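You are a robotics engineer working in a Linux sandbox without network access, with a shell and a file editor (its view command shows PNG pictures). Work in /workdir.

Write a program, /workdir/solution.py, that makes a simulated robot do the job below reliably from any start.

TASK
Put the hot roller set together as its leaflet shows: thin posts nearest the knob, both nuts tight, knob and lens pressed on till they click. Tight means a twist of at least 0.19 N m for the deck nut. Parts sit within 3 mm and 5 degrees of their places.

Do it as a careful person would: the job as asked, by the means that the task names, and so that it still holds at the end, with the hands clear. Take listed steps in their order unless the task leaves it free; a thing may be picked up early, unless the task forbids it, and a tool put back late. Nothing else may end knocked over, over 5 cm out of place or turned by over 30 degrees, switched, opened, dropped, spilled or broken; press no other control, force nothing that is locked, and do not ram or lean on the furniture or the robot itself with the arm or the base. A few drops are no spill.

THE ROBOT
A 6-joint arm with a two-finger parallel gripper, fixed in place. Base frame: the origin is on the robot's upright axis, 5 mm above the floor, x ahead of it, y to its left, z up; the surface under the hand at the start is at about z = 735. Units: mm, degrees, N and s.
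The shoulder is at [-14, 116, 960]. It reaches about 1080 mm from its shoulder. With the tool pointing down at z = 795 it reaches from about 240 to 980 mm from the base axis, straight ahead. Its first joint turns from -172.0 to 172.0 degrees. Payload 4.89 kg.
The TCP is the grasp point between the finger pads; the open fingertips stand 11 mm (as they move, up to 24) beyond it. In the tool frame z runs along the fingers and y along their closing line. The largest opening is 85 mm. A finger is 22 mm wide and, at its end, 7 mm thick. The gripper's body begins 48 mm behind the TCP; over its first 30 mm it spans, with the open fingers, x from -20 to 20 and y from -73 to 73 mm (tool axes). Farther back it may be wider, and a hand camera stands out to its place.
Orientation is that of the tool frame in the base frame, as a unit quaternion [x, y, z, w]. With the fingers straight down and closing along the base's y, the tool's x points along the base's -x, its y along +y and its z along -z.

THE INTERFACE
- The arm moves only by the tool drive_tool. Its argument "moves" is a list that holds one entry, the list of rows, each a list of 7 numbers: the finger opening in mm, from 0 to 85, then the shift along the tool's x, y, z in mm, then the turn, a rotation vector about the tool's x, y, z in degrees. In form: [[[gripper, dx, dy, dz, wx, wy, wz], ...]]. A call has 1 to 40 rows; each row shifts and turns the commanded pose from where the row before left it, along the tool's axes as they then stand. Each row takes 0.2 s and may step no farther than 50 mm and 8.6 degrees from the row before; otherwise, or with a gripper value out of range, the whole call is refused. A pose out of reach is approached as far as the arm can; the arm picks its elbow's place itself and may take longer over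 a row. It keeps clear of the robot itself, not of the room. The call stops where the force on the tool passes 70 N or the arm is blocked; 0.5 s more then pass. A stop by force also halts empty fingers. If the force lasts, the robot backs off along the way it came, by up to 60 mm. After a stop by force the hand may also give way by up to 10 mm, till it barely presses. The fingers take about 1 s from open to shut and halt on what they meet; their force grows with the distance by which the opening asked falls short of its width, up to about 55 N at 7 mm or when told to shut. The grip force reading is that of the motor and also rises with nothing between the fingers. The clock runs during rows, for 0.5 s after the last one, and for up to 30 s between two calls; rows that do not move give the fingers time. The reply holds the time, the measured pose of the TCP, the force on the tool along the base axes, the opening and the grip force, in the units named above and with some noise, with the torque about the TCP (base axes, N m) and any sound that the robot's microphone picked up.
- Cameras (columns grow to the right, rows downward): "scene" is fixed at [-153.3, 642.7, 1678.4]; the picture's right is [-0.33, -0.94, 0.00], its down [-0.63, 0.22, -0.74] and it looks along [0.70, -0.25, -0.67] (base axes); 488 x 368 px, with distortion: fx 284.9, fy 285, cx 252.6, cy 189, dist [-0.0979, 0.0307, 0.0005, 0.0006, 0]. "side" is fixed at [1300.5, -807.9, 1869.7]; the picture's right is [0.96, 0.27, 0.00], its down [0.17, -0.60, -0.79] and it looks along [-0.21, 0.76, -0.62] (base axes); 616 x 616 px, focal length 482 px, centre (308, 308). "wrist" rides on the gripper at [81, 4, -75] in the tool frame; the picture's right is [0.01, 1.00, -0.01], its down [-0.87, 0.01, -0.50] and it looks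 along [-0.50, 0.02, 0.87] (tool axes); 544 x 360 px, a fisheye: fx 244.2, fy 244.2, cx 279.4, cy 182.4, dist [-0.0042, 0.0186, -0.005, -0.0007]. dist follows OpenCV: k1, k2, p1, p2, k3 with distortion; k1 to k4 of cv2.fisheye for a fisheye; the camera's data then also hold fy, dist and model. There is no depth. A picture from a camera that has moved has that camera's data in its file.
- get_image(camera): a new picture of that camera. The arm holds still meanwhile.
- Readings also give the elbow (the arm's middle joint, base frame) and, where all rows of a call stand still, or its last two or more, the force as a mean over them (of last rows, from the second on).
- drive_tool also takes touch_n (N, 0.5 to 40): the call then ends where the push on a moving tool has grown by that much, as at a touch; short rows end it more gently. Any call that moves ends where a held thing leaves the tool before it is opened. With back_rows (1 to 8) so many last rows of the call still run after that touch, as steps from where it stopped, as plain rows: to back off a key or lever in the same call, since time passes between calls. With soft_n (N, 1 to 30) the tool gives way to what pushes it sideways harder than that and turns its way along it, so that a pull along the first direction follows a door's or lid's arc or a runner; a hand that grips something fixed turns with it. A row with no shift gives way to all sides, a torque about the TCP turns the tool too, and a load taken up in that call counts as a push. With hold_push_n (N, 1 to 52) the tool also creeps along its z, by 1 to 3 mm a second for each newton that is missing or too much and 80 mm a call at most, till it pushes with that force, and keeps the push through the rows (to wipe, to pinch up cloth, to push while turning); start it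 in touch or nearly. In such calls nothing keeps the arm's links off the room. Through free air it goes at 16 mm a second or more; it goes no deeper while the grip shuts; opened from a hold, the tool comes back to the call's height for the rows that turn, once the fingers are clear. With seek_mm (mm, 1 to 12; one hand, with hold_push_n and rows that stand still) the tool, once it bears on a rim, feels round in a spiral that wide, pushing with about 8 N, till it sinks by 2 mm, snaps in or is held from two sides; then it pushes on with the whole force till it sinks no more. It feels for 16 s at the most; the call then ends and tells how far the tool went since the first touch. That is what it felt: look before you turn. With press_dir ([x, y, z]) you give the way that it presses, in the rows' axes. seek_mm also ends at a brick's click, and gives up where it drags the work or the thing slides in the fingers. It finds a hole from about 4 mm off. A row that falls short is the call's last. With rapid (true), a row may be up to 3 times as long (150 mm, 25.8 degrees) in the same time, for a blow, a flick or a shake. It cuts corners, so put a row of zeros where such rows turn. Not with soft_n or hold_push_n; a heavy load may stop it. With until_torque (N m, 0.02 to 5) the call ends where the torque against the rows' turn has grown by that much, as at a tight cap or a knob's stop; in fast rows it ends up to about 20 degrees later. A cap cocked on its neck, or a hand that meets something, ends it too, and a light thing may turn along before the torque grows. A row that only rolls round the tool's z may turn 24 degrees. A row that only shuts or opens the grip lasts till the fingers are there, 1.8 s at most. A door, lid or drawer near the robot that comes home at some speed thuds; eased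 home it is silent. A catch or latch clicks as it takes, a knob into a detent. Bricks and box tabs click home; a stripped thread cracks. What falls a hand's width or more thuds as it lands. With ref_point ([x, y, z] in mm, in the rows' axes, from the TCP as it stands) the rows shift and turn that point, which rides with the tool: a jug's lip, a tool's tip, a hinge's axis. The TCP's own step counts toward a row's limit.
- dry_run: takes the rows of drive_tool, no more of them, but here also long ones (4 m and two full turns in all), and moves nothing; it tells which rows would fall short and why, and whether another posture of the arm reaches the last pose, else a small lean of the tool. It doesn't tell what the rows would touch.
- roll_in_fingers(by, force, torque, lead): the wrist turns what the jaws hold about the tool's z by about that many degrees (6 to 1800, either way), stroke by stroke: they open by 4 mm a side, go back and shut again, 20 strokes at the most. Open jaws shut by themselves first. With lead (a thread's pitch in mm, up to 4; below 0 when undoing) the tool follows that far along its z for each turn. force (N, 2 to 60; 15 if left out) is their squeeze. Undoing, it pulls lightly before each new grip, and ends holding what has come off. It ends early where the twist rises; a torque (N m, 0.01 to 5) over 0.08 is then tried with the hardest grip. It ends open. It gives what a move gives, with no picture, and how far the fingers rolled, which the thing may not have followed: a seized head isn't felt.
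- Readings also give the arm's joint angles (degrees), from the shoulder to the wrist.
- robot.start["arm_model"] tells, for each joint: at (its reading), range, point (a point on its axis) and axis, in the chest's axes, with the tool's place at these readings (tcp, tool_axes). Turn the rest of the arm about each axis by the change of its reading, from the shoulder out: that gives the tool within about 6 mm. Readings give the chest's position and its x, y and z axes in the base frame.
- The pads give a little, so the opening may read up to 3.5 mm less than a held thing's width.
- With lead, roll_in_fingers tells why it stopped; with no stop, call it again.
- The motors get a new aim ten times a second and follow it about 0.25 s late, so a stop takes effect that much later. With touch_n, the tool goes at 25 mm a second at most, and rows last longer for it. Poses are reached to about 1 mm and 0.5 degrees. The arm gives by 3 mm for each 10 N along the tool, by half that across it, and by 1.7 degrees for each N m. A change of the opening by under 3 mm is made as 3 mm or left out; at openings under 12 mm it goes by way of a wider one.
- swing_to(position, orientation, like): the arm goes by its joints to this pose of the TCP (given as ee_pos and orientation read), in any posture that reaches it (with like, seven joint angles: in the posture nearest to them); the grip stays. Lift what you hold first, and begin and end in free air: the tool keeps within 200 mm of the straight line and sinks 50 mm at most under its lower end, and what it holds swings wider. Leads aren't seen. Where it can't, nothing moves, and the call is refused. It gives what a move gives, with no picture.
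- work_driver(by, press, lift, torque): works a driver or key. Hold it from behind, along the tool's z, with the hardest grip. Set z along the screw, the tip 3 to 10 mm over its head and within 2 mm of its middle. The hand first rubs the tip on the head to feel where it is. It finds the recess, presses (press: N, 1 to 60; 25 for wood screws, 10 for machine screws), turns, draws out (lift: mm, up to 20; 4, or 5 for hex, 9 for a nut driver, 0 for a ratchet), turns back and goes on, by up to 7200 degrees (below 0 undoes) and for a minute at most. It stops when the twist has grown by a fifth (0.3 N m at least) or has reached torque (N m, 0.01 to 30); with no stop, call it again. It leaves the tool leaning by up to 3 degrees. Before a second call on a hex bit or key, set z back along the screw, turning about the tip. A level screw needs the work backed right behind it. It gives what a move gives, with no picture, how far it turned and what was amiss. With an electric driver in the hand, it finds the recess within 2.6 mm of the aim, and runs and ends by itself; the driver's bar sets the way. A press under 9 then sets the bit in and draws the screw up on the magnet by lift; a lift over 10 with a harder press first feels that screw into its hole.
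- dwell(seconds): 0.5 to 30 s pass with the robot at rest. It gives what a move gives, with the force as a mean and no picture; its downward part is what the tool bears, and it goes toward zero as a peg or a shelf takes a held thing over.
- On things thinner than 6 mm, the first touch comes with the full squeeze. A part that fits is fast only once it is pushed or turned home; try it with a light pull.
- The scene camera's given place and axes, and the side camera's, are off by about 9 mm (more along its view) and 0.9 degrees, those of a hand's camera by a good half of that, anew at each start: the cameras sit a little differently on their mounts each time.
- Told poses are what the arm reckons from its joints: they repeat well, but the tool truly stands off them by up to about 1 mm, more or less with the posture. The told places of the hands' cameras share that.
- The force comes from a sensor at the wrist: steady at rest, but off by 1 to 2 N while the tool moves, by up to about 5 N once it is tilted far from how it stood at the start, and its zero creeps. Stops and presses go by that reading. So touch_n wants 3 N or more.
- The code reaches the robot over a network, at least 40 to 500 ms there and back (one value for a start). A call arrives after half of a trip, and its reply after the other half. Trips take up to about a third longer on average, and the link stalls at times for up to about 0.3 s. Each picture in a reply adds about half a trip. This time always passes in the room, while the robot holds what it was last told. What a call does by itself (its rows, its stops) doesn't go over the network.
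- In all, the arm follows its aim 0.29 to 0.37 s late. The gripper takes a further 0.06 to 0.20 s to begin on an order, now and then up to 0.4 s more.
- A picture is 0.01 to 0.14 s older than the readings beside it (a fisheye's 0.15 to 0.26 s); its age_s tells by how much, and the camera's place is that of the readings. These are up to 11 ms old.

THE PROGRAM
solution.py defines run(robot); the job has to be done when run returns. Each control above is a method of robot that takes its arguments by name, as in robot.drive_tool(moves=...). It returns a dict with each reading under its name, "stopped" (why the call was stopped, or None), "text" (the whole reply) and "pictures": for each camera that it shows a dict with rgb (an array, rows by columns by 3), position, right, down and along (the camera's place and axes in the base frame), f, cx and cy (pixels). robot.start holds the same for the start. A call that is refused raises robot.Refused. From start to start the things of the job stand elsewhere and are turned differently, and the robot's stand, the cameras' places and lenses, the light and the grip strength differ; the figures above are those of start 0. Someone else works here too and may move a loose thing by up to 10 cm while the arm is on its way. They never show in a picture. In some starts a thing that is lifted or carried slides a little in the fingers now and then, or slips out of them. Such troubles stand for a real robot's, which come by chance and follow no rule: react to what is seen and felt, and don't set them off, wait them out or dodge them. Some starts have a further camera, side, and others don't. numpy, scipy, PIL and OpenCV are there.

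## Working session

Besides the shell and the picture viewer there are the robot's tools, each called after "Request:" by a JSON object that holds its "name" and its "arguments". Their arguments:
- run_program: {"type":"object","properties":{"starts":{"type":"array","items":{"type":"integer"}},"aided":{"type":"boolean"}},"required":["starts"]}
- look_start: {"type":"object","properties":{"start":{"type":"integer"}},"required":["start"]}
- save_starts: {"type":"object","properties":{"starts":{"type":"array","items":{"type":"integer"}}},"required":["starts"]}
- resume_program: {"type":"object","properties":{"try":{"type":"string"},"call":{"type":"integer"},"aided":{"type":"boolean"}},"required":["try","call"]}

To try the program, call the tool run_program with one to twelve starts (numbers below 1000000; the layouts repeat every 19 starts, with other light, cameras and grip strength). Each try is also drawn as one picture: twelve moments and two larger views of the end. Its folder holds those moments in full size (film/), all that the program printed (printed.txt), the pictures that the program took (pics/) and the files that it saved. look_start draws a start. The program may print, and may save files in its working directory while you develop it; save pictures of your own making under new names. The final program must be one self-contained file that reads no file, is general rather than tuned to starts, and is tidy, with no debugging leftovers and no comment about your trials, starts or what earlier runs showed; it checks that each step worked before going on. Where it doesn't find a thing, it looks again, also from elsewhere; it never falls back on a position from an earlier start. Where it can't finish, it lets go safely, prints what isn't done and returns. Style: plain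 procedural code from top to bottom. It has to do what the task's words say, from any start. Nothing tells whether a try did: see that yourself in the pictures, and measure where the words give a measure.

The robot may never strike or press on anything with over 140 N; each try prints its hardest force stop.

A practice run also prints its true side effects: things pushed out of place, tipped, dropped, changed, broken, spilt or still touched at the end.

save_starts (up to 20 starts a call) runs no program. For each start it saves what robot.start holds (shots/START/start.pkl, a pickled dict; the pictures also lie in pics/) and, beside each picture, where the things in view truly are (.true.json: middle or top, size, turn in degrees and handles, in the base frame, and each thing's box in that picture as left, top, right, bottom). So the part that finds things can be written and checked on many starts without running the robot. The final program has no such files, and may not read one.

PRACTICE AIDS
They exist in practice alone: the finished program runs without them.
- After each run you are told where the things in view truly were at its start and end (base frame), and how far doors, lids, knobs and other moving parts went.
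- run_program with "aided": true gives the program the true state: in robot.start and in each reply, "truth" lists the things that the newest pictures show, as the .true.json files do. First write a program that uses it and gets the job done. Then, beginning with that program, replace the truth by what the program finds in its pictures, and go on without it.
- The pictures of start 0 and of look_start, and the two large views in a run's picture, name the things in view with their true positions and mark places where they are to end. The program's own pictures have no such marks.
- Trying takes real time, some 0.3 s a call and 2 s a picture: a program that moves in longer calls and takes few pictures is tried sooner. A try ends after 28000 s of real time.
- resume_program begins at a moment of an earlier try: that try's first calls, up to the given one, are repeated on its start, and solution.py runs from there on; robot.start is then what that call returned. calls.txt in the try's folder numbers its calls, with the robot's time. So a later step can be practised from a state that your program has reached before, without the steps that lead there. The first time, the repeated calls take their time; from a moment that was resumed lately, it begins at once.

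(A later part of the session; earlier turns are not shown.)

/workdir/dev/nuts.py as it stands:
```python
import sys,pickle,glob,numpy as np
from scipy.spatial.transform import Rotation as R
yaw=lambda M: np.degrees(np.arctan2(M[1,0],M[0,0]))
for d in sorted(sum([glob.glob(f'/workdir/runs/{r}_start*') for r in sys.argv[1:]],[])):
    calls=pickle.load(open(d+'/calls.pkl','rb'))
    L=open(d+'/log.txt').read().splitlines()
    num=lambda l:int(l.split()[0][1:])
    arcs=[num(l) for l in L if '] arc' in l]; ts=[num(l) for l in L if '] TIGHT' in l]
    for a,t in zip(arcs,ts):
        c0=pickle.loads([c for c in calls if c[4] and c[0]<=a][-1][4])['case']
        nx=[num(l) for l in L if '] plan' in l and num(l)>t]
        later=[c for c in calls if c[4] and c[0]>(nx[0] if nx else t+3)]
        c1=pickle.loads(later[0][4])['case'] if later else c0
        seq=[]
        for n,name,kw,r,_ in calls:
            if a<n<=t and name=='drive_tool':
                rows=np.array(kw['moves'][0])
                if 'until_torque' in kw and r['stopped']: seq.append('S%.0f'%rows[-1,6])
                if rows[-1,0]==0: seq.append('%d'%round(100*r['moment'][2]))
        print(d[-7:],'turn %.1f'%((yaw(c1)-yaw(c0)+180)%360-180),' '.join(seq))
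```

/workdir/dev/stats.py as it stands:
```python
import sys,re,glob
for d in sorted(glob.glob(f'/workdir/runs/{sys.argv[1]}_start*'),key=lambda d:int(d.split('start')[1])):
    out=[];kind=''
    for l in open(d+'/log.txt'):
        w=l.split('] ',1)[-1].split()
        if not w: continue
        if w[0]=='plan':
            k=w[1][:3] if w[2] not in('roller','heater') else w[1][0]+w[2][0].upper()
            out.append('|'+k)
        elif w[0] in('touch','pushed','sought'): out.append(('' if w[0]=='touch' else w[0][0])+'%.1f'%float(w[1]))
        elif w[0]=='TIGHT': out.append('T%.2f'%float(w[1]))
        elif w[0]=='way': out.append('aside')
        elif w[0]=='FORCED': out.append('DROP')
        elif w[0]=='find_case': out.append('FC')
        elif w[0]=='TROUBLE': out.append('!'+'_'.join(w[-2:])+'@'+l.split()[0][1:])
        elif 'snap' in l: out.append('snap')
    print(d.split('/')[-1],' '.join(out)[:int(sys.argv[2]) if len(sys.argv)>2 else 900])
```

Request:
{"name": "run_program", "arguments": {"starts": [58,59,60,61,62,63,64,65,66,67,68,69]}}

```text
start 58: the program ran to its end; ended at 1291 s after 493 calls; force stops 0; side effects: none; picture: runs/017_start58/film.png
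truly, at the start (base frame, mm): roller case middle [697.0, 399.0, 769.0], turned -50.0 degrees; thin post heater middle [436.0, 562.0, 776.0], turned 134.0 degrees; small hot roller middle [460.0, 335.0, 773.0], turned 139.0 degrees; small hot roller middle [854.0, 123.0, 773.0], turned 159.0 degrees; small hot roller middle [755.0, 12.0, 773.0], turned 105.0 degrees; medium post heater middle [411.0, 466.0, 776.0], turned -70.0 degrees; medium hot roller middle [776.0, 137.0, 773.0], turned -176.0 degrees; medium hot roller middle [666.0, -22.0, 773.0], turned -114.0 degrees; medium hot roller middle [786.0, 181.0, 773.0], turned 15.0 degrees; thick post heater middle [363.0, 395.0, 776.0], turned 110.0 degrees; large hot roller middle [1006.0, 30.0, 773.0], turned -12.0 degrees; large hot roller middle [666.0, 178.0, 773.0], turned 62.0 degrees; large hot roller middle [589.0, 113.0, 773.0], turned -67.0 degrees; roller deck middle [981.0, 221.0, 754.0], turned -48.0 degrees; roller lid middle [495.0, 716.0, 791.0], turned -107.0 degrees; deck nut middle [272.0, 517.0, 750.0], turned 104.0 degrees
truly, at the end (base frame, mm): roller case middle [697.0, 400.0, 769.0], turned -50.0 degrees; thin post heater middle [671.0, 378.0, 791.0], turned 130.0 degrees; small hot roller middle [634.0, 421.0, 807.0], turned 134.0 degrees; small hot roller middle [671.0, 378.0, 807.0], turned 170.0 degrees; small hot roller middle [708.0, 335.0, 807.0], turned 131.0 degrees; medium post heater middle [715.0, 415.0, 791.0], turned -50.0 degrees; medium hot roller middle [715.0, 415.0, 807.0], turned -180.0 degrees; medium hot roller middle [752.0, 371.0, 807.0], turned -104.0 degrees; medium hot roller middle [678.0, 459.0, 807.0], turned 20.0 degrees; thick post heater middle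 [759.0, 452.0, 791.0], turned 130.0 degrees; large hot roller middle [796.0, 408.0, 807.0], turned -17.0 degrees; large hot roller middle [722.0, 496.0, 807.0], turned 87.0 degrees; large hot roller middle [759.0, 452.0, 807.0], turned -73.0 degrees; roller deck middle [715.0, 414.0, 784.0], turned -50.0 degrees; roller lid middle [715.0, 413.0, 825.0], turned -140.0 degrees; deck nut middle [786.0, 331.0, 784.0], turned -84.0 degrees
The hot roller set is put together.

start 59: the program ran to its end; ended at 1174 s after 510 calls; force stops 0; side effects: none; picture: runs/017_start59/film.png
truly, at the start (base frame, mm): roller case middle [424.0, 442.0, 758.0], turned -122.0 degrees; thin post heater middle [217.0, 529.0, 765.0], turned -47.0 degrees; small hot roller middle [711.0, 13.0, 762.0], turned -55.0 degrees; small hot roller middle [590.0, 563.0, 762.0], turned -80.0 degrees; small hot roller middle [531.0, 191.0, 762.0], turned 113.0 degrees; medium post heater middle [212.0, 610.0, 765.0], turned -48.0 degrees; medium hot roller middle [368.0, 274.0, 762.0], turned 147.0 degrees; medium hot roller middle [694.0, 479.0, 762.0], turned 174.0 degrees; medium hot roller middle [632.0, 172.0, 762.0], turned 150.0 degrees; thick post heater middle [273.0, 633.0, 765.0], turned -31.0 degrees; large hot roller middle [780.0, 125.0, 762.0], turned -40.0 degrees; large hot roller middle [589.0, 297.0, 762.0], turned -59.0 degrees; large hot roller middle [515.0, 48.0, 762.0], turned -23.0 degrees; roller deck middle [763.0, 301.0, 744.0], turned 50.0 degrees; roller lid middle [344.0, 813.0, 779.0], turned -25.0 degrees; deck nut middle [112.0, 649.0, 741.0], turned 20.0 degrees
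truly, at the end (base frame, mm): roller case middle [424.0, 442.0, 758.0], turned -122.0 degrees; thin post heater middle [397.0, 459.0, 779.0], turned -122.0 degrees; small hot roller middle [368.0, 413.0, 794.0], turned -12.0 degrees; small hot roller middle [426.0, 505.0, 794.0], turned -82.0 degrees; small hot roller middle [396.0, 459.0, 794.0], turned 140.0 degrees; medium post heater middle [443.0, 430.0, 779.0], turned -123.0 degrees; medium hot roller middle [443.0, 431.0, 794.0], turned 130.0 degrees; medium hot roller middle [472.0, 476.0, 794.0], turned 156.0 degrees; medium hot roller middle [414.0, 385.0, 794.0], turned 162.0 degrees; thick post heater middle [489.0, 402.0, 779.0], turned -122.0 degrees; large hot roller middle [460.0, 356.0, 794.0], turned -13.0 degrees; large hot roller middle [517.0, 447.0, 794.0], turned -47.0 degrees; large hot roller middle [489.0, 402.0, 794.0], turned 19.0 degrees; roller deck middle [442.0, 431.0, 772.0], turned -123.0 degrees; roller lid middle [442.0, 431.0, 811.0], turned -32.0 degrees; deck nut middle [387.0, 342.0, 773.0], turned 138.0 degrees
Looking again: the fingers missed the lens.
The hot roller set is put together.

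start 60: the program ran to its end; ended at 1062 s after 474 calls; force stops 0; side effects: none; picture: runs/017_start60/film.png
truly, at the start (base frame, mm): roller case middle [495.0, 524.0, 768.0], turned -41.0 degrees; thin post heater middle [170.0, 599.0, 775.0], turned 47.0 degrees; small hot roller middle [310.0, 275.0, 772.0], turned -142.0 degrees; small hot roller middle [683.0, 565.0, 772.0], turned 3.0 degrees; small hot roller middle [472.0, 304.0, 772.0], turned 2.0 degrees; medium post heater middle [263.0, 686.0, 775.0], turned -40.0 degrees; medium hot roller middle [558.0, 293.0, 772.0], turned -152.0 degrees; medium hot roller middle [565.0, 159.0, 772.0], turned 143.0 degrees; medium hot roller middle [708.0, 409.0, 772.0], turned 139.0 degrees; thick post heater middle [292.0, 437.0, 775.0], turned -13.0 degrees; large hot roller middle [613.0, 392.0, 772.0], turned -54.0 degrees; large hot roller middle [653.0, 76.0, 772.0], turned 153.0 degrees; large hot roller middle [764.0, 152.0, 772.0], turned 21.0 degrees; roller deck middle [854.0, 321.0, 753.0], turned 45.0 degrees; roller lid middle [347.0, 836.0, 789.0], turned -45.0 degrees; deck nut middle [197.0, 774.0, 750.0], turned 179.0 degrees
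truly, at the end (base frame, mm): roller case middle [495.0, 524.0, 768.0], turned -41.0 degrees; thin post heater middle [473.0, 499.0, 789.0], turned -41.0 degrees; small hot roller middle [515.0, 463.0, 805.0], turned -138.0 degrees; small hot roller middle [473.0, 499.0, 805.0], turned -7.0 degrees; small hot roller middle [431.0, 536.0, 805.0], turned 36.0 degrees; medium post heater middle [510.0, 541.0, 789.0], turned -41.0 degrees; medium hot roller middle [510.0, 542.0, 805.0], turned -163.0 degrees; medium hot roller middle [552.0, 505.0, 805.0], turned 147.0 degrees; medium hot roller middle [468.0, 578.0, 805.0], turned 173.0 degrees; thick post heater middle [546.0, 583.0, 789.0], turned -41.0 degrees; large hot roller middle [504.0, 620.0, 805.0], turned -50.0 degrees; large hot roller middle [588.0, 547.0, 805.0], turned 157.0 degrees; large hot roller middle [546.0, 583.0, 805.0], turned 41.0 degrees; roller deck middle [509.0, 541.0, 782.0], turned -41.0 degrees; roller lid middle [509.0, 542.0, 822.0], turned -41.0 degrees; deck nut middle [590.0, 471.0, 783.0], turned 148.0 degrees
The hot roller set is put together.

start 61: the program ran to its end; ended at 1182 s after 551 calls; force stops 0; side effects: none; picture: runs/017_start61/film.png
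truly, at the start (base frame, mm): roller case middle [783.0, 3.0, 770.0], turned -94.0 degrees; thin post heater middle [696.0, 266.0, 777.0], turned -85.0 degrees; small hot roller middle [717.0, -202.0, 774.0], turned 167.0 degrees; small hot roller middle [585.0, -404.0, 774.0], turned -156.0 degrees; small hot roller middle [640.0, -465.0, 774.0], turned -34.0 degrees; medium post heater middle [761.0, 245.0, 777.0], turned -107.0 degrees; medium hot roller middle [581.0, 123.0, 774.0], turned 66.0 degrees; medium hot roller middle [461.0, -174.0, 774.0], turned 99.0 degrees; medium hot roller middle [663.0, -379.0, 774.0], turned 92.0 degrees; thick post heater middle [515.0, 118.0, 777.0], turned 91.0 degrees; large hot roller middle [773.0, -178.0, 774.0], turned -58.0 degrees; large hot roller middle [558.0, -463.0, 774.0], turned -2.0 degrees; large hot roller middle [595.0, -225.0, 774.0], turned -165.0 degrees; roller deck middle [862.0, -403.0, 756.0], turned -43.0 degrees; roller lid middle [905.0, 316.0, 791.0], turned -95.0 degrees; deck nut middle [452.0, 226.0, 753.0], turned -177.0 degrees
truly, at the end (base frame, mm): roller case middle [782.0, 3.0, 770.0], turned -94.0 degrees; thin post heater middle [750.0, 5.0, 791.0], turned -94.0 degrees; small hot roller middle [754.0, 60.0, 807.0], turned -168.0 degrees; small hot roller middle [749.0, 5.0, 807.0], turned -144.0 degrees; small hot roller middle [746.0, -49.0, 807.0], turned -23.0 degrees; medium post heater middle [804.0, 2.0, 791.0], turned -94.0 degrees; medium hot roller middle [808.0, 56.0, 807.0], turned 62.0 degrees; medium hot roller middle [804.0, 2.0, 807.0], turned 95.0 degrees; medium hot roller middle [801.0, -53.0, 807.0], turned 84.0 degrees; thick post heater middle [859.0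, -3.0, 791.0], turned 86.0 degrees; large hot roller middle [863.0, 51.0, 807.0], turned -62.0 degrees; large hot roller middle [855.0, -57.0, 807.0], turned 9.0 degrees; large hot roller middle [859.0, -3.0, 807.0], turned 176.0 degrees; roller deck middle [804.0, 1.0, 784.0], turned -94.0 degrees; roller lid middle [805.0, 1.0, 824.0], turned -94.0 degrees; deck nut middle [796.0, -103.0, 785.0], turned -130.0 degrees
Looking again: the thin heater sits badly in the fingers.
Looking again: the medium roller did not go into its place.
The hot roller set is put together.

start 62: the program ran to its end; ended at 1139 s after 512 calls; force stops 0; side effects: none; picture: runs/017_start62/film.png
truly, at the start (base frame, mm): roller case middle [525.0, 445.0, 770.0], turned -40.0 degrees; thin post heater middle [375.0, 636.0, 777.0], turned -49.0 degrees; small hot roller middle [749.0, 406.0, 774.0], turned -78.0 degrees; small hot roller middle [720.0, 213.0, 774.0], turned 96.0 degrees; small hot roller middle [526.0, 90.0, 774.0], turned -4.0 degrees; medium post heater middle [379.0, 735.0, 777.0], turned 149.0 degrees; medium hot roller middle [708.0, 313.0, 774.0], turned -43.0 degrees; medium hot roller middle [646.0, 284.0, 774.0], turned 18.0 degrees; medium hot roller middle [688.0, 62.0, 774.0], turned 107.0 degrees; thick post heater middle [322.0, 548.0, 777.0], turned 145.0 degrees; large hot roller middle [840.0, 106.0, 774.0], turned 98.0 degrees; large hot roller middle [593.0, 188.0, 774.0], turned -75.0 degrees; large hot roller middle [390.0, 330.0, 774.0], turned 131.0 degrees; roller deck middle [951.0, 365.0, 757.0], turned 43.0 degrees; roller lid middle [450.0, 833.0, 790.0], turned -116.0 degrees; deck nut middle [254.0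, 389.0, 754.0], turned -157.0 degrees
truly, at the end (base frame, mm): roller case middle [525.0, 445.0, 770.0], turned -40.0 degrees; thin post heater middle [505.0, 421.0, 790.0], turned -40.0 degrees; small hot roller middle [466.0, 454.0, 804.0], turned -59.0 degrees; small hot roller middle [505.0, 422.0, 804.0], turned 116.0 degrees; small hot roller middle [543.0, 388.0, 804.0], turned 16.0 degrees; medium post heater middle [538.0, 461.0, 790.0], turned 140.0 degrees; medium hot roller middle [538.0, 461.0, 804.0], turned -53.0 degrees; medium hot roller middle [499.0, 494.0, 804.0], turned 38.0 degrees; medium hot roller middle [576.0, 428.0, 804.0], turned 112.0 degrees; thick post heater middle [571.0, 499.0, 790.0], turned 140.0 degrees; large hot roller middle [610.0, 466.0, 804.0], turned 88.0 degrees; large hot roller middle [571.0, 499.0, 804.0], turned -70.0 degrees; large hot roller middle [532.0, 532.0, 804.0], turned 121.0 degrees; roller deck middle [538.0, 460.0, 783.0], turned -41.0 degrees; roller lid middle [539.0, 461.0, 820.0], turned -131.0 degrees; deck nut middle [463.0, 524.0, 784.0], turned -86.0 degrees
The hot roller set is put together.

start 63: the program ran to its end; ended at 1229 s after 541 calls; force stops 0; side effects: none; picture: runs/017_start63/film.png
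truly, at the start (base frame, mm): roller case middle [599.0, 472.0, 758.0], turned -56.0 degrees; thin post heater middle [395.0, 676.0, 765.0], turned 125.0 degrees; small hot roller middle [476.0, 163.0, 762.0], turned 13.0 degrees; small hot roller middle [440.0, 379.0, 762.0], turned -79.0 degrees; small hot roller middle [410.0, 324.0, 762.0], turned 31.0 degrees; medium post heater middle [322.0, 366.0, 765.0], turned 54.0 degrees; medium hot roller middle [715.0, 324.0, 762.0], turned -164.0 degrees; medium hot roller middle [639.0, 223.0, 762.0], turned -142.0 degrees; medium hot roller middle [834.0, 388.0, 762.0], turned -10.0 degrees; thick post heater middle [298.0, 640.0, 765.0], turned 160.0 degrees; large hot roller middle [738.0, 133.0, 762.0], turned 17.0 degrees; large hot roller middle [591.0, 131.0, 762.0], turned -137.0 degrees; large hot roller middle [530.0, 261.0, 762.0], turned 7.0 degrees; roller deck middle [914.0, 244.0, 744.0], turned 44.0 degrees; roller lid middle [448.0, 815.0, 779.0], turned -32.0 degrees; deck nut middle [304.0, 446.0, 740.0], turned 146.0 degrees
truly, at the end (base frame, mm): roller case middle [599.0, 472.0, 758.0], turned -56.0 degrees; thin post heater middle [572.0, 453.0, 779.0], turned 124.0 degrees; small hot roller middle [602.0, 408.0, 795.0], turned 18.0 degrees; small hot roller middle [541.0, 498.0, 795.0], turned -74.0 degrees; small hot roller middle [572.0, 453.0, 795.0], turned 65.0 degrees; medium post heater middle [617.0, 484.0, 779.0], turned 124.0 degrees; medium hot roller middle [587.0, 530.0, 795.0], turned -144.0 degrees; medium hot roller middle [648.0, 439.0, 795.0], turned -168.0 degrees; medium hot roller middle [618.0, 485.0, 795.0], turned -35.0 degrees; thick post heater middle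 [663.0, 515.0, 779.0], turned 125.0 degrees; large hot roller middle [662.0, 515.0, 795.0], turned 6.0 degrees; large hot roller middle [694.0, 470.0, 795.0], turned -146.0 degrees; large hot roller middle [631.0, 559.0, 795.0], turned 56.0 degrees; roller deck middle [617.0, 484.0, 772.0], turned -56.0 degrees; roller lid middle [618.0, 485.0, 812.0], turned -56.0 degrees; deck nut middle [558.0, 571.0, 773.0], turned 94.0 degrees
Looking again: the fingers missed the nut.
The hot roller set is put together.

start 64: the program ran to its end; ended at 1235 s after 516 calls; force stops 0; side effects: none; picture: runs/017_start64/film.png
truly, at the start (base frame, mm): roller case middle [526.0, 390.0, 761.0], turned -64.0 degrees; thin post heater middle [173.0, 404.0, 768.0], turned -54.0 degrees; small hot roller middle [605.0, 179.0, 765.0], turned -20.0 degrees; small hot roller middle [635.0, 62.0, 765.0], turned -11.0 degrees; small hot roller middle [452.0, 171.0, 765.0], turned 63.0 degrees; medium post heater middle [427.0, 623.0, 768.0], turned -139.0 degrees; medium hot roller middle [509.0, 125.0, 765.0], turned 129.0 degrees; medium hot roller middle [413.0, 128.0, 765.0], turned 159.0 degrees; medium hot roller middle [686.0, 87.0, 765.0], turned -174.0 degrees; thick post heater middle [320.0, 537.0, 768.0], turned -34.0 degrees; large hot roller middle [629.0, -20.0, 765.0], turned -27.0 degrees; large hot roller middle [323.0, 347.0, 765.0], turned 35.0 degrees; large hot roller middle [667.0, 206.0, 765.0], turned 165.0 degrees; roller deck middle [862.0, 234.0, 747.0], turned 39.0 degrees; roller lid middle [453.0, 827.0, 783.0], turned 51.0 degrees; deck nut middle [113.0, 512.0, 743.0], turned 175.0 degrees
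truly, at the end (base frame, mm): roller case middle [526.0, 389.0, 761.0], turned -65.0 degrees; thin post heater middle [496.0, 374.0, 783.0], turned -65.0 degrees; small hot roller middle [496.0, 374.0, 798.0], turned 35.0 degrees; small hot roller middle [519.0, 325.0, 798.0], turned -16.0 degrees; small hot roller middle [472.0, 425.0, 798.0], turned 87.0 degrees; medium post heater middle [547.0, 398.0, 783.0], turned 116.0 degrees; medium hot roller middle [523.0, 448.0, 798.0], turned 155.0 degrees; medium hot roller middle [546.0, 398.0, 798.0], turned 140.0 degrees; medium hot roller middle [571.0, 348.0, 798.0], turned 167.0 degrees; thick post heater middle [596.0, 422.0, 783.0], turned -64.0 degrees; large hot roller middle [621.0, 373.0, 798.0], turned -32.0 degrees; large hot roller middle [573.0, 472.0, 798.0], turned 31.0 degrees; large hot roller middle [596.0, 423.0, 798.0], turned 146.0 degrees; roller deck middle [547.0, 398.0, 775.0], turned -65.0 degrees; roller lid middle [546.0, 399.0, 816.0], turned 25.0 degrees; deck nut middle [592.0, 302.0, 776.0], turned 108.0 degrees
Looking again: the fingers missed the lens.
The hot roller set is put together.

start 65: the program ran to its end; ended at 1147 s after 496 calls; force stops 0; side effects: none; picture: runs/017_start65/film.png
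truly, at the start (base frame, mm): roller case middle [447.0, 472.0, 761.0], turned -45.0 degrees; thin post heater middle [205.0, 569.0, 768.0], turned -78.0 degrees; small hot roller middle [661.0, 180.0, 765.0], turned 80.0 degrees; small hot roller middle [554.0, 256.0, 765.0], turned -5.0 degrees; small hot roller middle [638.0, 278.0, 765.0], turned -22.0 degrees; medium post heater middle [288.0, 657.0, 768.0], turned 132.0 degrees; medium hot roller middle [292.0, 191.0, 765.0], turned 177.0 degrees; medium hot roller middle [238.0, 405.0, 765.0], turned -92.0 degrees; medium hot roller middle [309.0, 314.0, 765.0], turned -177.0 degrees; thick post heater middle [-1.0, 450.0, 768.0], turned -20.0 degrees; large hot roller middle [569.0, 65.0, 765.0], turned 80.0 degrees; large hot roller middle [516.0, 305.0, 765.0], turned 89.0 degrees; large hot roller middle [401.0, 262.0, 765.0], turned 167.0 degrees; roller deck middle [793.0, 415.0, 748.0], turned -149.0 degrees; roller lid middle [288.0, 872.0, 781.0], turned -37.0 degrees; deck nut middle [33.0, 671.0, 745.0], turned -145.0 degrees
truly, at the end (base frame, mm): roller case middle [446.0, 471.0, 761.0], turned -46.0 degrees; thin post heater middle [424.0, 450.0, 781.0], turned -45.0 degrees; small hot roller middle [461.0, 414.0, 795.0], turned 93.0 degrees; small hot roller middle [388.0, 486.0, 795.0], turned 26.0 degrees; small hot roller middle [424.0, 450.0, 795.0], turned -23.0 degrees; medium post heater middle [461.0, 486.0, 781.0], turned 134.0 degrees; medium hot roller middle [496.0, 450.0, 795.0], turned 155.0 degrees; medium hot roller middle [425.0, 523.0, 795.0], turned -92.0 degrees; medium hot roller middle [461.0, 487.0, 795.0], turned 152.0 degrees; thick post heater middle [497.0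, 522.0, 781.0], turned -45.0 degrees; large hot roller middle [532.0, 486.0, 795.0], turned 94.0 degrees; large hot roller middle [461.0, 557.0, 795.0], turned 89.0 degrees; large hot roller middle [497.0, 522.0, 795.0], turned 92.0 degrees; roller deck middle [461.0, 486.0, 774.0], turned -46.0 degrees; roller lid middle [460.0, 486.0, 811.0], turned -46.0 degrees; deck nut middle [529.0, 416.0, 775.0], turned 60.0 degrees
The hot roller set is put together.

start 66: the program ran to its end; ended at 1222 s after 570 calls; force stops 0; side effects: none; picture: runs/017_start66/film.png
truly, at the start (base frame, mm): roller case middle [758.0, -245.0, 766.0], turned 173.0 degrees; thin post heater middle [600.0, 37.0, 773.0], turned -169.0 degrees; small hot roller middle [616.0, -399.0, 770.0], turned -13.0 degrees; small hot roller middle [570.0, -701.0, 770.0], turned 153.0 degrees; small hot roller middle [636.0, -468.0, 770.0], turned 94.0 degrees; medium post heater middle [756.0, 3.0, 773.0], turned 85.0 degrees; medium hot roller middle [519.0, -430.0, 770.0], turned 23.0 degrees; medium hot roller middle [653.0, -636.0, 770.0], turned 96.0 degrees; medium hot roller middle [579.0, -654.0, 770.0], turned -35.0 degrees; thick post heater middle [691.0, -16.0, 773.0], turned -103.0 degrees; large hot roller middle [449.0, -322.0, 770.0], turned -32.0 degrees; large hot roller middle [464.0, -264.0, 770.0], turned 57.0 degrees; large hot roller middle [444.0, -479.0, 770.0], turned -167.0 degrees; roller deck middle [820.0, -661.0, 753.0], turned -98.0 degrees; roller lid middle [969.0, 19.0, 786.0], turned -75.0 degrees; deck nut middle [807.0, 92.0, 750.0], turned -135.0 degrees
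truly, at the end (base frame, mm): roller case middle [759.0, -239.0, 766.0], turned 166.0 degrees; thin post heater middle [766.0, -210.0, 786.0], turned 167.0 degrees; small hot roller middle [816.0, -222.0, 800.0], turned -11.0 degrees; small hot roller middle [717.0, -198.0, 800.0], turned 162.0 degrees; small hot roller middle [766.0, -209.0, 800.0], turned 80.0 degrees; medium post heater middle [755.0, -259.0, 786.0], turned -14.0 degrees; medium hot roller middle [804.0, -272.0, 800.0], turned 25.0 degrees; medium hot roller middle [755.0, -260.0, 800.0], turned 96.0 degrees; medium hot roller middle [706.0, -247.0, 800.0], turned -33.0 degrees; thick post heater middle [743.0, -309.0, 786.0], turned 166.0 degrees; large hot roller middle [743.0, -309.0, 800.0], turned -15.0 degrees; large hot roller middle [792.0, -321.0, 800.0], turned 74.0 degrees; large hot roller middle [694.0, -297.0, 800.0], turned -149.0 degrees; roller deck middle [755.0, -259.0, 779.0], turned 166.0 degrees; roller lid middle [755.0, -259.0, 816.0], turned -104.0 degrees; deck nut middle [659.0, -237.0, 780.0], turned 172.0 degrees
Looking again: the medium roller slipped.
The hot roller set is put together.

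start 67: the program ran to its end; ended at 1358 s after 558 calls; force stops 0; side effects: none; picture: runs/017_start67/film.png
truly, at the start (base frame, mm): roller case middle [678.0, 491.0, 758.0], turned -62.0 degrees; thin post heater middle [439.0, 596.0, 764.0], turned 126.0 degrees; small hot roller middle [558.0, 248.0, 761.0], turned 57.0 degrees; small hot roller middle [537.0, 401.0, 761.0], turned -141.0 degrees; small hot roller middle [790.0, 60.0, 761.0], turned -32.0 degrees; medium post heater middle [563.0, 696.0, 764.0], turned -33.0 degrees; medium hot roller middle [792.0, 356.0, 761.0], turned -1.0 degrees; medium hot roller middle [505.0, 305.0, 761.0], turned -111.0 degrees; medium hot roller middle [739.0, 253.0, 761.0], turned 130.0 degrees; thick post heater middle [471.0, 652.0, 764.0], turned 116.0 degrees; large hot roller middle [728.0, 204.0, 761.0], turned -143.0 degrees; large hot roller middle [861.0, 252.0, 761.0], turned 121.0 degrees; large hot roller middle [820.0, 131.0, 761.0], turned 105.0 degrees; roller deck middle [1002.0, 287.0, 744.0], turned -44.0 degrees; roller lid middle [639.0, 856.0, 778.0], turned 17.0 degrees; deck nut middle [394.0, 741.0, 741.0], turned 92.0 degrees
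truly, at the end (base frame, mm): roller case middle [678.0, 491.0, 758.0], turned -62.0 degrees; thin post heater middle [651.0, 477.0, 778.0], turned 118.0 degrees; small hot roller middle [651.0, 476.0, 792.0], turned 102.0 degrees; small hot roller middle [626.0, 522.0, 792.0], turned -142.0 degrees; small hot roller middle [676.0, 431.0, 792.0], turned -34.0 degrees; medium post heater middle [697.0, 501.0, 778.0], turned -62.0 degrees; medium hot roller middle [672.0, 547.0, 792.0], turned 14.0 degrees; medium hot roller middle [721.0, 456.0, 792.0], turned -56.0 degrees; medium hot roller middle [696.0, 502.0, 792.0], turned -174.0 degrees; thick post heater middle [743.0, 526.0, 778.0], turned 118.0 degrees; large hot roller middle [742.0, 526.0, 792.0], turned 154.0 degrees; large hot roller middle [718.0, 572.0, 792.0], turned 164.0 degrees; large hot roller middle [767.0, 480.0, 792.0], turned 88.0 degrees; roller deck middle [696.0, 501.0, 771.0], turned -61.0 degrees; roller lid middle [697.0, 501.0, 808.0], turned 28.0 degrees; deck nut middle [744.0, 413.0, 771.0], turned 113.0 degrees
Looking again: the fingers missed the knob.
The hot roller set is put together.

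start 68: the program ran to its end; ended at 1289 s after 528 calls; force stops 0; side effects: none; picture: runs/017_start68/film.png
truly, at the start (base frame, mm): roller case middle [439.0, 472.0, 769.0], turned -54.0 degrees; thin post heater middle [131.0, 754.0, 775.0], turned -146.0 degrees; small hot roller middle [567.0, 322.0, 772.0], turned -110.0 degrees; small hot roller middle [238.0, 297.0, 772.0], turned 68.0 degrees; small hot roller middle [369.0, 204.0, 772.0], turned 105.0 degrees; medium post heater middle [138.0, 637.0, 775.0], turned 32.0 degrees; medium hot roller middle [453.0, 257.0, 772.0], turned -92.0 degrees; medium hot roller middle [615.0, 524.0, 772.0], turned -60.0 degrees; medium hot roller middle [225.0, 438.0, 772.0], turned -20.0 degrees; thick post heater middle [189.0, 411.0, 775.0], turned 130.0 degrees; large hot roller middle [654.0, 492.0, 772.0], turned -142.0 degrees; large hot roller middle [455.0, 115.0, 772.0], turned -118.0 degrees; large hot roller middle [647.0, 182.0, 772.0], turned 176.0 degrees; roller deck middle [758.0, 277.0, 756.0], turned -62.0 degrees; roller lid middle [362.0, 839.0, 788.0], turned -83.0 degrees; deck nut middle [470.0, 661.0, 752.0], turned 108.0 degrees
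truly, at the end (base frame, mm): roller case middle [439.0, 472.0, 769.0], turned -55.0 degrees; thin post heater middle [414.0, 455.0, 788.0], turned 125.0 degrees; small hot roller middle [414.0, 455.0, 802.0], turned -60.0 degrees; small hot roller middle [386.0, 495.0, 802.0], turned 74.0 degrees; small hot roller middle [443.0, 414.0, 802.0], turned 95.0 degrees; medium post heater middle [456.0, 484.0, 788.0], turned -55.0 degrees; medium hot roller middle [456.0, 484.0, 802.0], turned -116.0 degrees; medium hot roller middle [427.0, 525.0, 802.0], turned -40.0 degrees; medium hot roller middle [486.0, 444.0, 802.0], turned -89.0 degrees; thick post heater middle [497.0, 513.0, 788.0], turned 125.0 degrees; large hot roller middle [468.0, 554.0, 802.0], turned -76.0 degrees; large hot roller middle [526.0, 472.0, 802.0], turned -143.0 degrees; large hot roller middle [497.0, 513.0, 802.0], turned -89.0 degrees; roller deck middle [456.0, 485.0, 782.0], turned -55.0 degrees; roller lid middle [456.0, 485.0, 818.0], turned -145.0 degrees; deck nut middle [400.0, 563.0, 782.0], turned 118.0 degrees
Looking again: the fingers missed the large roller.
The hot roller set is put together.

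start 69: the program ran to its end; ended at 1246 s after 552 calls; force stops 0; side effects: none; picture: runs/017_start69/film.png
truly, at the start (base frame, mm): roller case middle [646.0, 83.0, 762.0], turned -91.0 degrees; thin post heater middle [389.0, 46.0, 769.0], turned -94.0 degrees; small hot roller middle [681.0, -122.0, 766.0], turned -119.0 degrees; small hot roller middle [377.0, -247.0, 766.0], turned -147.0 degrees; small hot roller middle [494.0, -428.0, 766.0], turned -109.0 degrees; medium post heater middle [563.0, 296.0, 769.0], turned -107.0 degrees; medium hot roller middle [536.0, -224.0, 766.0], turned 103.0 degrees; medium hot roller middle [465.0, -280.0, 766.0], turned -129.0 degrees; medium hot roller middle [780.0, -79.0, 766.0], turned -66.0 degrees; thick post heater middle [457.0, 249.0, 769.0], turned -147.0 degrees; large hot roller middle [638.0, -289.0, 766.0], turned 107.0 degrees; large hot roller middle [528.0, -147.0, 766.0], turned -33.0 degrees; large hot roller middle [487.0, -29.0, 766.0], turned 66.0 degrees; roller deck middle [797.0, -251.0, 748.0], turned 101.0 degrees; roller lid middle [763.0, 400.0, 782.0], turned -94.0 degrees; deck nut middle [639.0, 399.0, 745.0], turned 78.0 degrees
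truly, at the end (base frame, mm): roller case middle [646.0, 82.0, 762.0], turned -92.0 degrees; thin post heater middle [615.0, 83.0, 782.0], turned -92.0 degrees; small hot roller middle [617.0, 135.0, 796.0], turned -90.0 degrees; small hot roller middle [616.0, 83.0, 796.0], turned -118.0 degrees; small hot roller middle [613.0, 32.0, 796.0], turned -80.0 degrees; medium post heater middle [668.0, 81.0, 782.0], turned -91.0 degrees; medium hot roller middle [668.0, 81.0, 796.0], turned 101.0 degrees; medium hot roller middle [667.0, 29.0, 796.0], turned -130.0 degrees; medium hot roller middle [669.0, 134.0, 796.0], turned -52.0 degrees; thick post heater middle [719.0, 80.0, 782.0], turned -91.0 degrees; large hot roller middle [718.0, 28.0, 796.0], turned 105.0 degrees; large hot roller middle [720.0, 80.0, 796.0], turned -50.0 degrees; large hot roller middle [720.0, 132.0, 796.0], turned 109.0 degrees; roller deck middle [668.0, 82.0, 775.0], turned -92.0 degrees; roller lid middle [667.0, 82.0, 813.0], turned -92.0 degrees; deck nut middle [670.0, 181.0, 776.0], turned -17.0 degrees
The hot roller set is put together.
```

```bash
cd /workdir && python3 dev/stats.py 017 420; python3 dev/nuts.py 017; grep -h '] load' runs/017_*/log.txt | awk '{k=$4; if($5=="roller"||$5=="heater")k=$5; v=$NF; if(!(k in m)||v>m[k])m[k]=v} END{for(k in m)print k,m[k]}'; for s in 59 63 64 67 68; do echo == $s; grep -B5 -A8 'TROUBLE' runs/017_start$s/log.txt | cut -c1-230; done
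```

```text
017_start58 |tH 0.4 |mH 0.1 |tH 0.0 |dec aside |dec 0.1 |nut -0.9 T0.42 |nut 11.4 p11.0 s0.2 T0.39 |lR 0.0 |lR -0.1 |lR -0.5 |mR -0.2 |mR 0.3 |mR -0.3 |sR 0.2 |sR -0.1 |sR -0.4 |len 4.3 p3.5 snap -1.4 |kno 5.8 p5.8 s-0.5 snap |lid 1.2
017_start59 |tH -0.4 |mH -0.1 |tH -0.2 |dec -0.4 |nut 0.4 T0.37 |nut 11.3 p11.0 s0.8 T0.40 |lR -1.0 |lR -0.2 |lR -0.8 |mR 0.3 |mR -0.1 |mR 0.2 |sR 0.1 |sR 0.0 |sR -0.3 |len !the_lens@416 |len -1.0 snap |kno 6.2 p6.0 s-0.3 snap |lid -0.3
017_start60 |tH 0.5 |mH 0.6 |tH 0.1 |dec -0.0 |nut -0.1 T0.38 |nut 4.8 T0.28 |lR -0.5 |lR 0.0 |lR 0.0 |mR -0.4 |mR 0.2 |mR 0.4 |sR 0.0 |sR -0.1 |sR 0.1 |len 1.0 snap |kno 5.6 p5.6 s-0.4 snap |lid 0.0
017_start61 |tH !the_fingers@31 |tH 0.3 |mH -1.5 |tH -0.0 |dec 0.2 |nut 0.9 T0.35 |nut 1.0 T0.34 |lR -0.1 |lR -0.1 |lR -0.1 |mR 42.2 p32.0 -0.6 |mR -0.5 |mR -3.3 !its_place@377 |mR -0.2 |sR 0.2 |sR 0.2 |sR 43.1 p32.5 0.3 |len 5.3 p5.3 s0.0 snap |kno 6.3 p6.2 s-0.2 snap |lid 0.1
017_start62 |tH 0.6 |mH 0.6 |tH 0.3 |dec aside |dec 0.6 |nut 0.6 T0.35 |nut 0.7 T0.47 |lR -0.4 |lR -0.1 |lR 0.2 |mR -0.2 |mR 0.0 |mR 0.4 |sR 40.3 p29.0 0.1 |sR 0.4 |sR 0.3 |len 5.1 p4.0 3.0 p0.1 snap |kno 5.5 p5.5 s0.0 snap |lid 0.4
017_start63 |tH 0.7 |mH 0.7 |tH 0.4 |dec 0.2 |nut !the_nut@100 |nut 2.8 T0.47 |nut 10.4 p3.1 3.1 T0.33 |lR -0.4 |lR 0.2 |lR 0.4 |mR 0.2 |mR 0.2 |mR 0.2 |sR -0.2 |sR 0.0 |sR 0.6 |len 0.1 snap |kno 0.5 snap |lid 0.5
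017_start64 |tH 0.4 |mH 0.5 |tH -0.2 |dec -0.1 |nut 1.1 T0.44 |nut 10.9 p7.9 6.5 p3.9 0.8 T0.40 |lR -0.7 |lR -0.1 |lR -0.2 |mR -0.3 |mR -0.3 |mR -0.3 |sR -0.7 |sR -0.1 |sR -0.2 |len !the_lens@422 |len -0.5 snap |kno 5.5 p5.4 s-0.3 snap |lid -0.4
017_start65 |tH 0.8 |mH 0.6 |tH 0.4 |dec 0.3 |nut 0.2 T0.44 |nut 0.3 T0.30 FC |lR 0.3 |lR -0.3 |lR 0.3 |mR -0.5 |mR 40.4 p33.5 0.3 |mR 0.5 |sR -0.4 |sR 0.1 |sR 0.2 |len 0.1 snap |kno 5.3 p5.2 s0.1 snap |lid 0.4
017_start66 |tH 0.5 |mH 0.4 |tH 0.2 |dec aside |dec 0.3 |nut 1.1 T0.28 FC |nut 10.0 p6.9 3.0 T0.43 FC FC |lR 0.3 |lR -0.2 |lR -0.1 |mR 0.1 |mR !roller_slipped@371 |mR aside |mR 0.2 |mR 0.1 |sR 0.1 |sR -0.5 |sR 0.1 |len -0.0 snap |kno 5.3 p5.3 s-0.2 snap |lid 0.3
017_start67 |tH 0.1 |mH 0.1 |tH 0.2 |dec aside |dec -0.2 |nut 9.7 p1.5 T0.29 |nut 11.9 p11.9 s2.3 T0.30 |lR -0.1 |lR -1.1 |lR -0.5 |mR -0.1 |mR 0.1 |mR -0.1 |sR -0.3 |sR -1.6 |sR 0.0 |len -0.7 snap |kno !the_knob@476 |kno 3.8 p-1.1 snap |lid aside |lid -0.2
017_start68 |tH 0.2 |mH 0.2 |tH 0.1 |dec 0.0 |nut 10.2 p6.0 5.8 p0.6 T0.43 |nut 0.9 T0.28 |lR 0.2 |lR !large_roller@301 |lR -0.2 |lR 0.1 |mR -0.1 |mR -0.0 |mR -0.2 |sR -0.1 |sR -0.9 |sR -0.0 |len 4.5 p1.0 snap |kno -0.2 snap |lid 0.1
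017_start69 |tH 0.4 |mH 0.2 |tH -0.1 |dec 1.2 |nut 0.9 T0.34 |nut 0.8 T0.29 FC FC |lR -0.1 |lR -0.7 |lR -0.4 |mR 0.1 |mR 0.1 |mR -0.0 |sR 0.1 |sR 0.0 |sR 0.1 |len 5.3 p5.3 s0.4 snap |kno 5.9 p5.7 s0.2 snap |lid -0.3
start58 turn -0.0 S7 10 5 12 11 24 7 41
start58 turn -0.1 S7 2 -6 11 15 14 21 26 38
start59 turn 0.0 S7 -5 -5 11 12 14 18 17 23 29 31 36
start59 turn 0.0 S7 12 -13 -4 17 22 9 21 39
start60 turn -0.0 S7 1 8 10 18 28 37
start60 turn 0.1 S7 7 11 15 -3 22 27 15 21 22
start61 turn 0.1 S7 13 -10 9 19 21 22 34
start61 turn -0.2 S7 -3 2 7 14 16 15 17 25 20 33
start62 turn 0.0 S7 6 2 16 11 25 32 36
start62 turn -0.2 S7 -7 13 20 10 6 14 30 26 20 48
start63 turn 0.2 S7 6 -1 14 16 21 18 34 26 30 49
start63 turn 0.0 S7 -9 -5 -8 19 12 -9 31 11 9 34
start64 turn -0.1 S7 3 -1 13 24 31 22 46
start64 turn -0.2 S7 0 2 11 14 23 23 28 33 40
start65 turn 0.1 S7 13 -7 2 15 -4 25 2 20 43
start65 turn -0.8 S7 4 8 13 15 1 16 14 30 18 23 26
start66 turn -5.1 S7 -3 4 7 15 22 22 8 12 18 29 23 12 20
start66 turn -1.7 S7 15 -8 16 1 -3 11 3 26 9 30 42
start67 turn -0.1 S7 -3 0 16 18 21 29 27 29 30
start67 turn -0.1 S7 2 1 15 17 18 25 27 24 20 21 16 22 28 34
start68 turn -0.4 S7 -1 3 18 19 29 31 34 46
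start68 turn -0.1 S7 0 3 15 13 26 21 23 23 21 28 27 31 33 32
start69 turn -0.0 S7 -10 -9 5 0 -4 2 33
start69 turn -0.8 S7 -10 10 -6 12 19 5 26 17 27 26
heater 3.7
nut 2.0
lid 3.9
roller 2.0
lens 1.3
deck 3.2
knob 1.2
== 59
[411 935s] INSPECT small roller 0.78 [-0.01  0.48 -0.35] 0.1  
[411 935s] plan lens 189 13.66 (np.float64(0.0), np.float64(13.0))
[413 952s] relocate lens 0.89 0.52 [-0.38 -0.04  0.    0.    0.    0.  ] 
[415 958s]    > drive_tool {'touch_n': 6} F [0.3, 0.8, 1.7] M [-0.12, 0.03, 0.0] open 28.4 
[416 960s] gripped 0.0 15.592 [ 0.45  0.69 -0.26  0.19 -0.17 -0.28]
[416 960s] TROUBLE the fingers missed the lens
[426 979s] clues lens [(array([136., 328., 738.]), 0.5), (array([221., 208., 843.]), 0.14)]
[434 996s] identify lens fill 0.499 sure 0.932 tilt 0.205 low -0.404 [137.62 328.76 740.4 ]  [(np.float64(0.93), 0), (np.float64(0.92), 0), (np.float64(0.55), 180), (np.float64(0.54), 180), (np.float64(0.5), 40)]
[434 996s] plan lens 189 13.925 (np.float64(0.0), np.float64(13.0))
[436 1018s] relocate lens 0.9 0.53 [ 0.06  0.12  0.    0.    0.   -0.  ] 
[438 1024s]    > drive_tool {'touch_n': 6} F [0.4, 0.5, 2.0] M [-0.09, 0.06, 0.0] open 28.8 
[439 1026s] gripped 16.0 15.592 [-0.21 -0.38 -0.03  0.35 -0.17 -0.16]
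[440 1028s] load lens 1.0
[442 1030s] held lens 0.89 [-0.02 -0.3   0.02  0.01 -0.   -0.01] tilt 0.12  0.88
== 63
[95 228s] INSPECT deck 0.85 [-0.19  0.2   0.32] 0.1  
[95 228s] plan nut 229 11.797 (np.float64(0.0), np.float64(13.0))
[97 243s] relocate nut 0.84 0.53 [-0.26  0.12  0.    0.    0.    0.  ] 
[99 249s]    > drive_tool {'touch_n': 6} F [0.5, 0.2, 1.0] M [-0.04, 0.06, 0.01] open 40.7 
[100 251s] gripped 0.0 27.265 [ 0.34  0.11  0.38 -0.19  0.17 -0.03]
[100 251s] TROUBLE the fingers missed the nut
[110 267s] clues nut [(array([268., 360., 748.]), 0.7), (array([573., 500., 753.]), 0.37), (array([498., 555., 758.]), 0.29)]
[118 283s] identify nut fill 0.635 sure 0.821 tilt 0.708 low -0.585 [265.97 358.64 740.48]  [(np.float64(0.82), 0), (np.float64(0.49), 180), (np.float64(0.43), 40), (np.float64(0.42), 30), (np.float64(0.39), 160)]
[118 283s] plan nut 215 12.206 (np.float64(0.0), np.float64(13.0))
[120 302s] relocate nut 0.8 0.53 [-0.18 -0.43 -0.    0.    0.   -0.  ] 
[122 308s]    > drive_tool {'touch_n': 6} F [-1.0, -0.4, 0.5] M [0.06, -0.15, 0.02] open 40.3 
[123 310s] gripped 26.9 27.265 [-0.17 -0.56 -0.41  0.24 -0.29  0.17]
[124 312s] load nut 1.5
[126 314s] held nut 0.78 [-0.64 -0.33 -0.15 -0.   -0.86  0.03] tilt 0.34  0.72
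== 64
[417 993s] INSPECT small roller 0.62 [ 0.09  0.42 -0.12] 0.9  
[417 993s] plan lens 235 12.904 (np.float64(0.0), np.float64(13.0))
[419 1011s] relocate lens 0.82 0.48 [ 0.06 -0.2   0.    0.    0.    0.  ] 
[421 1017s]    > drive_tool {'touch_n': 6} F [0.1, 0.8, 0.6] M [-0.1, -0.01, 0.02] open 29.3 
[422 1019s] gripped 0.0 16.016 [ 0.6   0.11 -0.01  0.06 -0.1  -0.  ]
[422 1019s] TROUBLE the fingers missed the lens
[432 1036s] case 0.96 [-0.4   1.02  0.    0.    0.    0.08] 
[432 1036s] clues lens [(array([296., 434., 741.]), 0.51)]
[440 1052s] identify lens fill 0.531 sure 0.882 tilt 2.116 low -0.455 [291.9  434.8  743.71]  [(np.float64(0.88), 0), (np.float64(0.87), 0), (np.float64(0.54), 180), (np.float64(0.53), 180), (np.float64(0.5), 40)]
[440 1052s] plan lens 230 13.782 (np.float64(0.0), np.float64(13.0))
[442 1077s] relocate lens 0.87 0.49 [-0.42 -0.43 -0.02  0.   -0.   -0.  ] 
[444 1083s]    > drive_tool {'touch_n': 6} F [0.3, 1.2, 0.5] M [-0.14, 0.02, 0.01] open 28.8 
[445 1085s] gripped 16.5 16.016 [-0.24  0.6  -0.01 -0.31  0.06 -0.09]
[446 1087s] load lens 0.2
== 67
[471 1154s] INSPECT lens 0.81 [-0.23 -0.24  0.8 ] 0.4  
[471 1154s] plan knob 239 11.679 (np.float64(0.0), np.float64(13.0))
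[473 1166s] relocate knob 0.91 0.58 [-1.11 -0.63  0.    0.    0.    0.  ] 
[475 1172s]    > drive_tool {'touch_n': 6} F [-0.9, -1.4, -0.5] M [0.17, -0.13, 0.04] open 37.6 
[476 1174s] gripped 0.0 24.46 [-0.03  0.06 -0.1   0.03 -0.11 -0.02]
[476 1174s] TROUBLE the fingers missed the knob
[486 1191s] clues knob [(array([416., 301., 749.]), 0.72), (array([606., 431., 764.]), 0.18), (array([580., 476., 764.]), 0.17)]
[494 1207s] identify knob fill 0.569 sure 0.864 tilt 0.067 low -1.04 [417.34 300.35 741.1 ]  [(np.float64(0.86), 0), (np.float64(0.61), 20), (np.float64(0.57), 180), (np.float64(0.55), 20), (np.float64(0.54), 20)]
[494 1207s] plan knob 230 12.274 (np.float64(0.0), np.float64(13.0))
[496 1224s] relocate knob 0.91 0.6 [ 0.44 -0.2   0.    0.   -0.    0.  ] 
[498 1230s]    > drive_tool {'touch_n': 6} F [-0.8, -1.9, -0.4] M [0.25, -0.12, 0.02] open 38.0 
[499 1233s] gripped 24.8 24.46 [ 0.28  0.04  0.27  0.05 -0.06 -0.05]
[500 1234s] load knob 0.3
[502 1237s] held knob 0.78 [ 0.3   0.31 -0.02  0.01 -0.84 -0.01] tilt 0.88  0.67
== 68
[296 756s] INSPECT large roller 0.75 [ 0.16  0.48 -0.06] 0.1  
[296 756s] plan large roller 238 6.601 (np.float64(0.0), np.float64(12.999999999999996))
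[298 764s] relocate large roller 0.75 0.75 [-0.16  0.15  0.    0.    0.    0.  ] 
[300 770s]    > drive_tool {'touch_n': 6} F [-0.3, -0.1, 0.6] M [0.01, -0.03, 0.05] open 45.2 
[301 772s] gripped 0.0 31.442 [ 0.25  0.56 -0.21 -0.34 -0.11  0.  ]
[301 772s] TROUBLE the fingers missed the large roller
[311 790s] stock large roller [599.11 197.19] 0.0 0.77 
[311 790s] plan large roller 234 6.622 (np.float64(0.0), np.float64(12.999999999999996))
[313 799s] relocate large roller 0.75 0.75 [ 0.47 -0.09  0.    0.    0.    0.  ] 
[315 805s]    > drive_tool {'touch_n': 6} F [-0.2, -0.3, 0.2] M [0.05, -0.02, 0.05] open 44.5 
[316 808s] gripped 31.2 31.442 [ 0.17  0.4   0.09  0.   -0.23  0.11]
[317 809s] load large roller 0.5
[319 812s] held large roller 0.7 [ 0.21  0.35  0.04 -0.04 -0.03  0.  ] tilt 0.06  0.7
[321 817s] held large roller 0.67 [ 0.07 -0.12  0.04 -0.03  0.    0.  ] tilt 0.22  0.67
```

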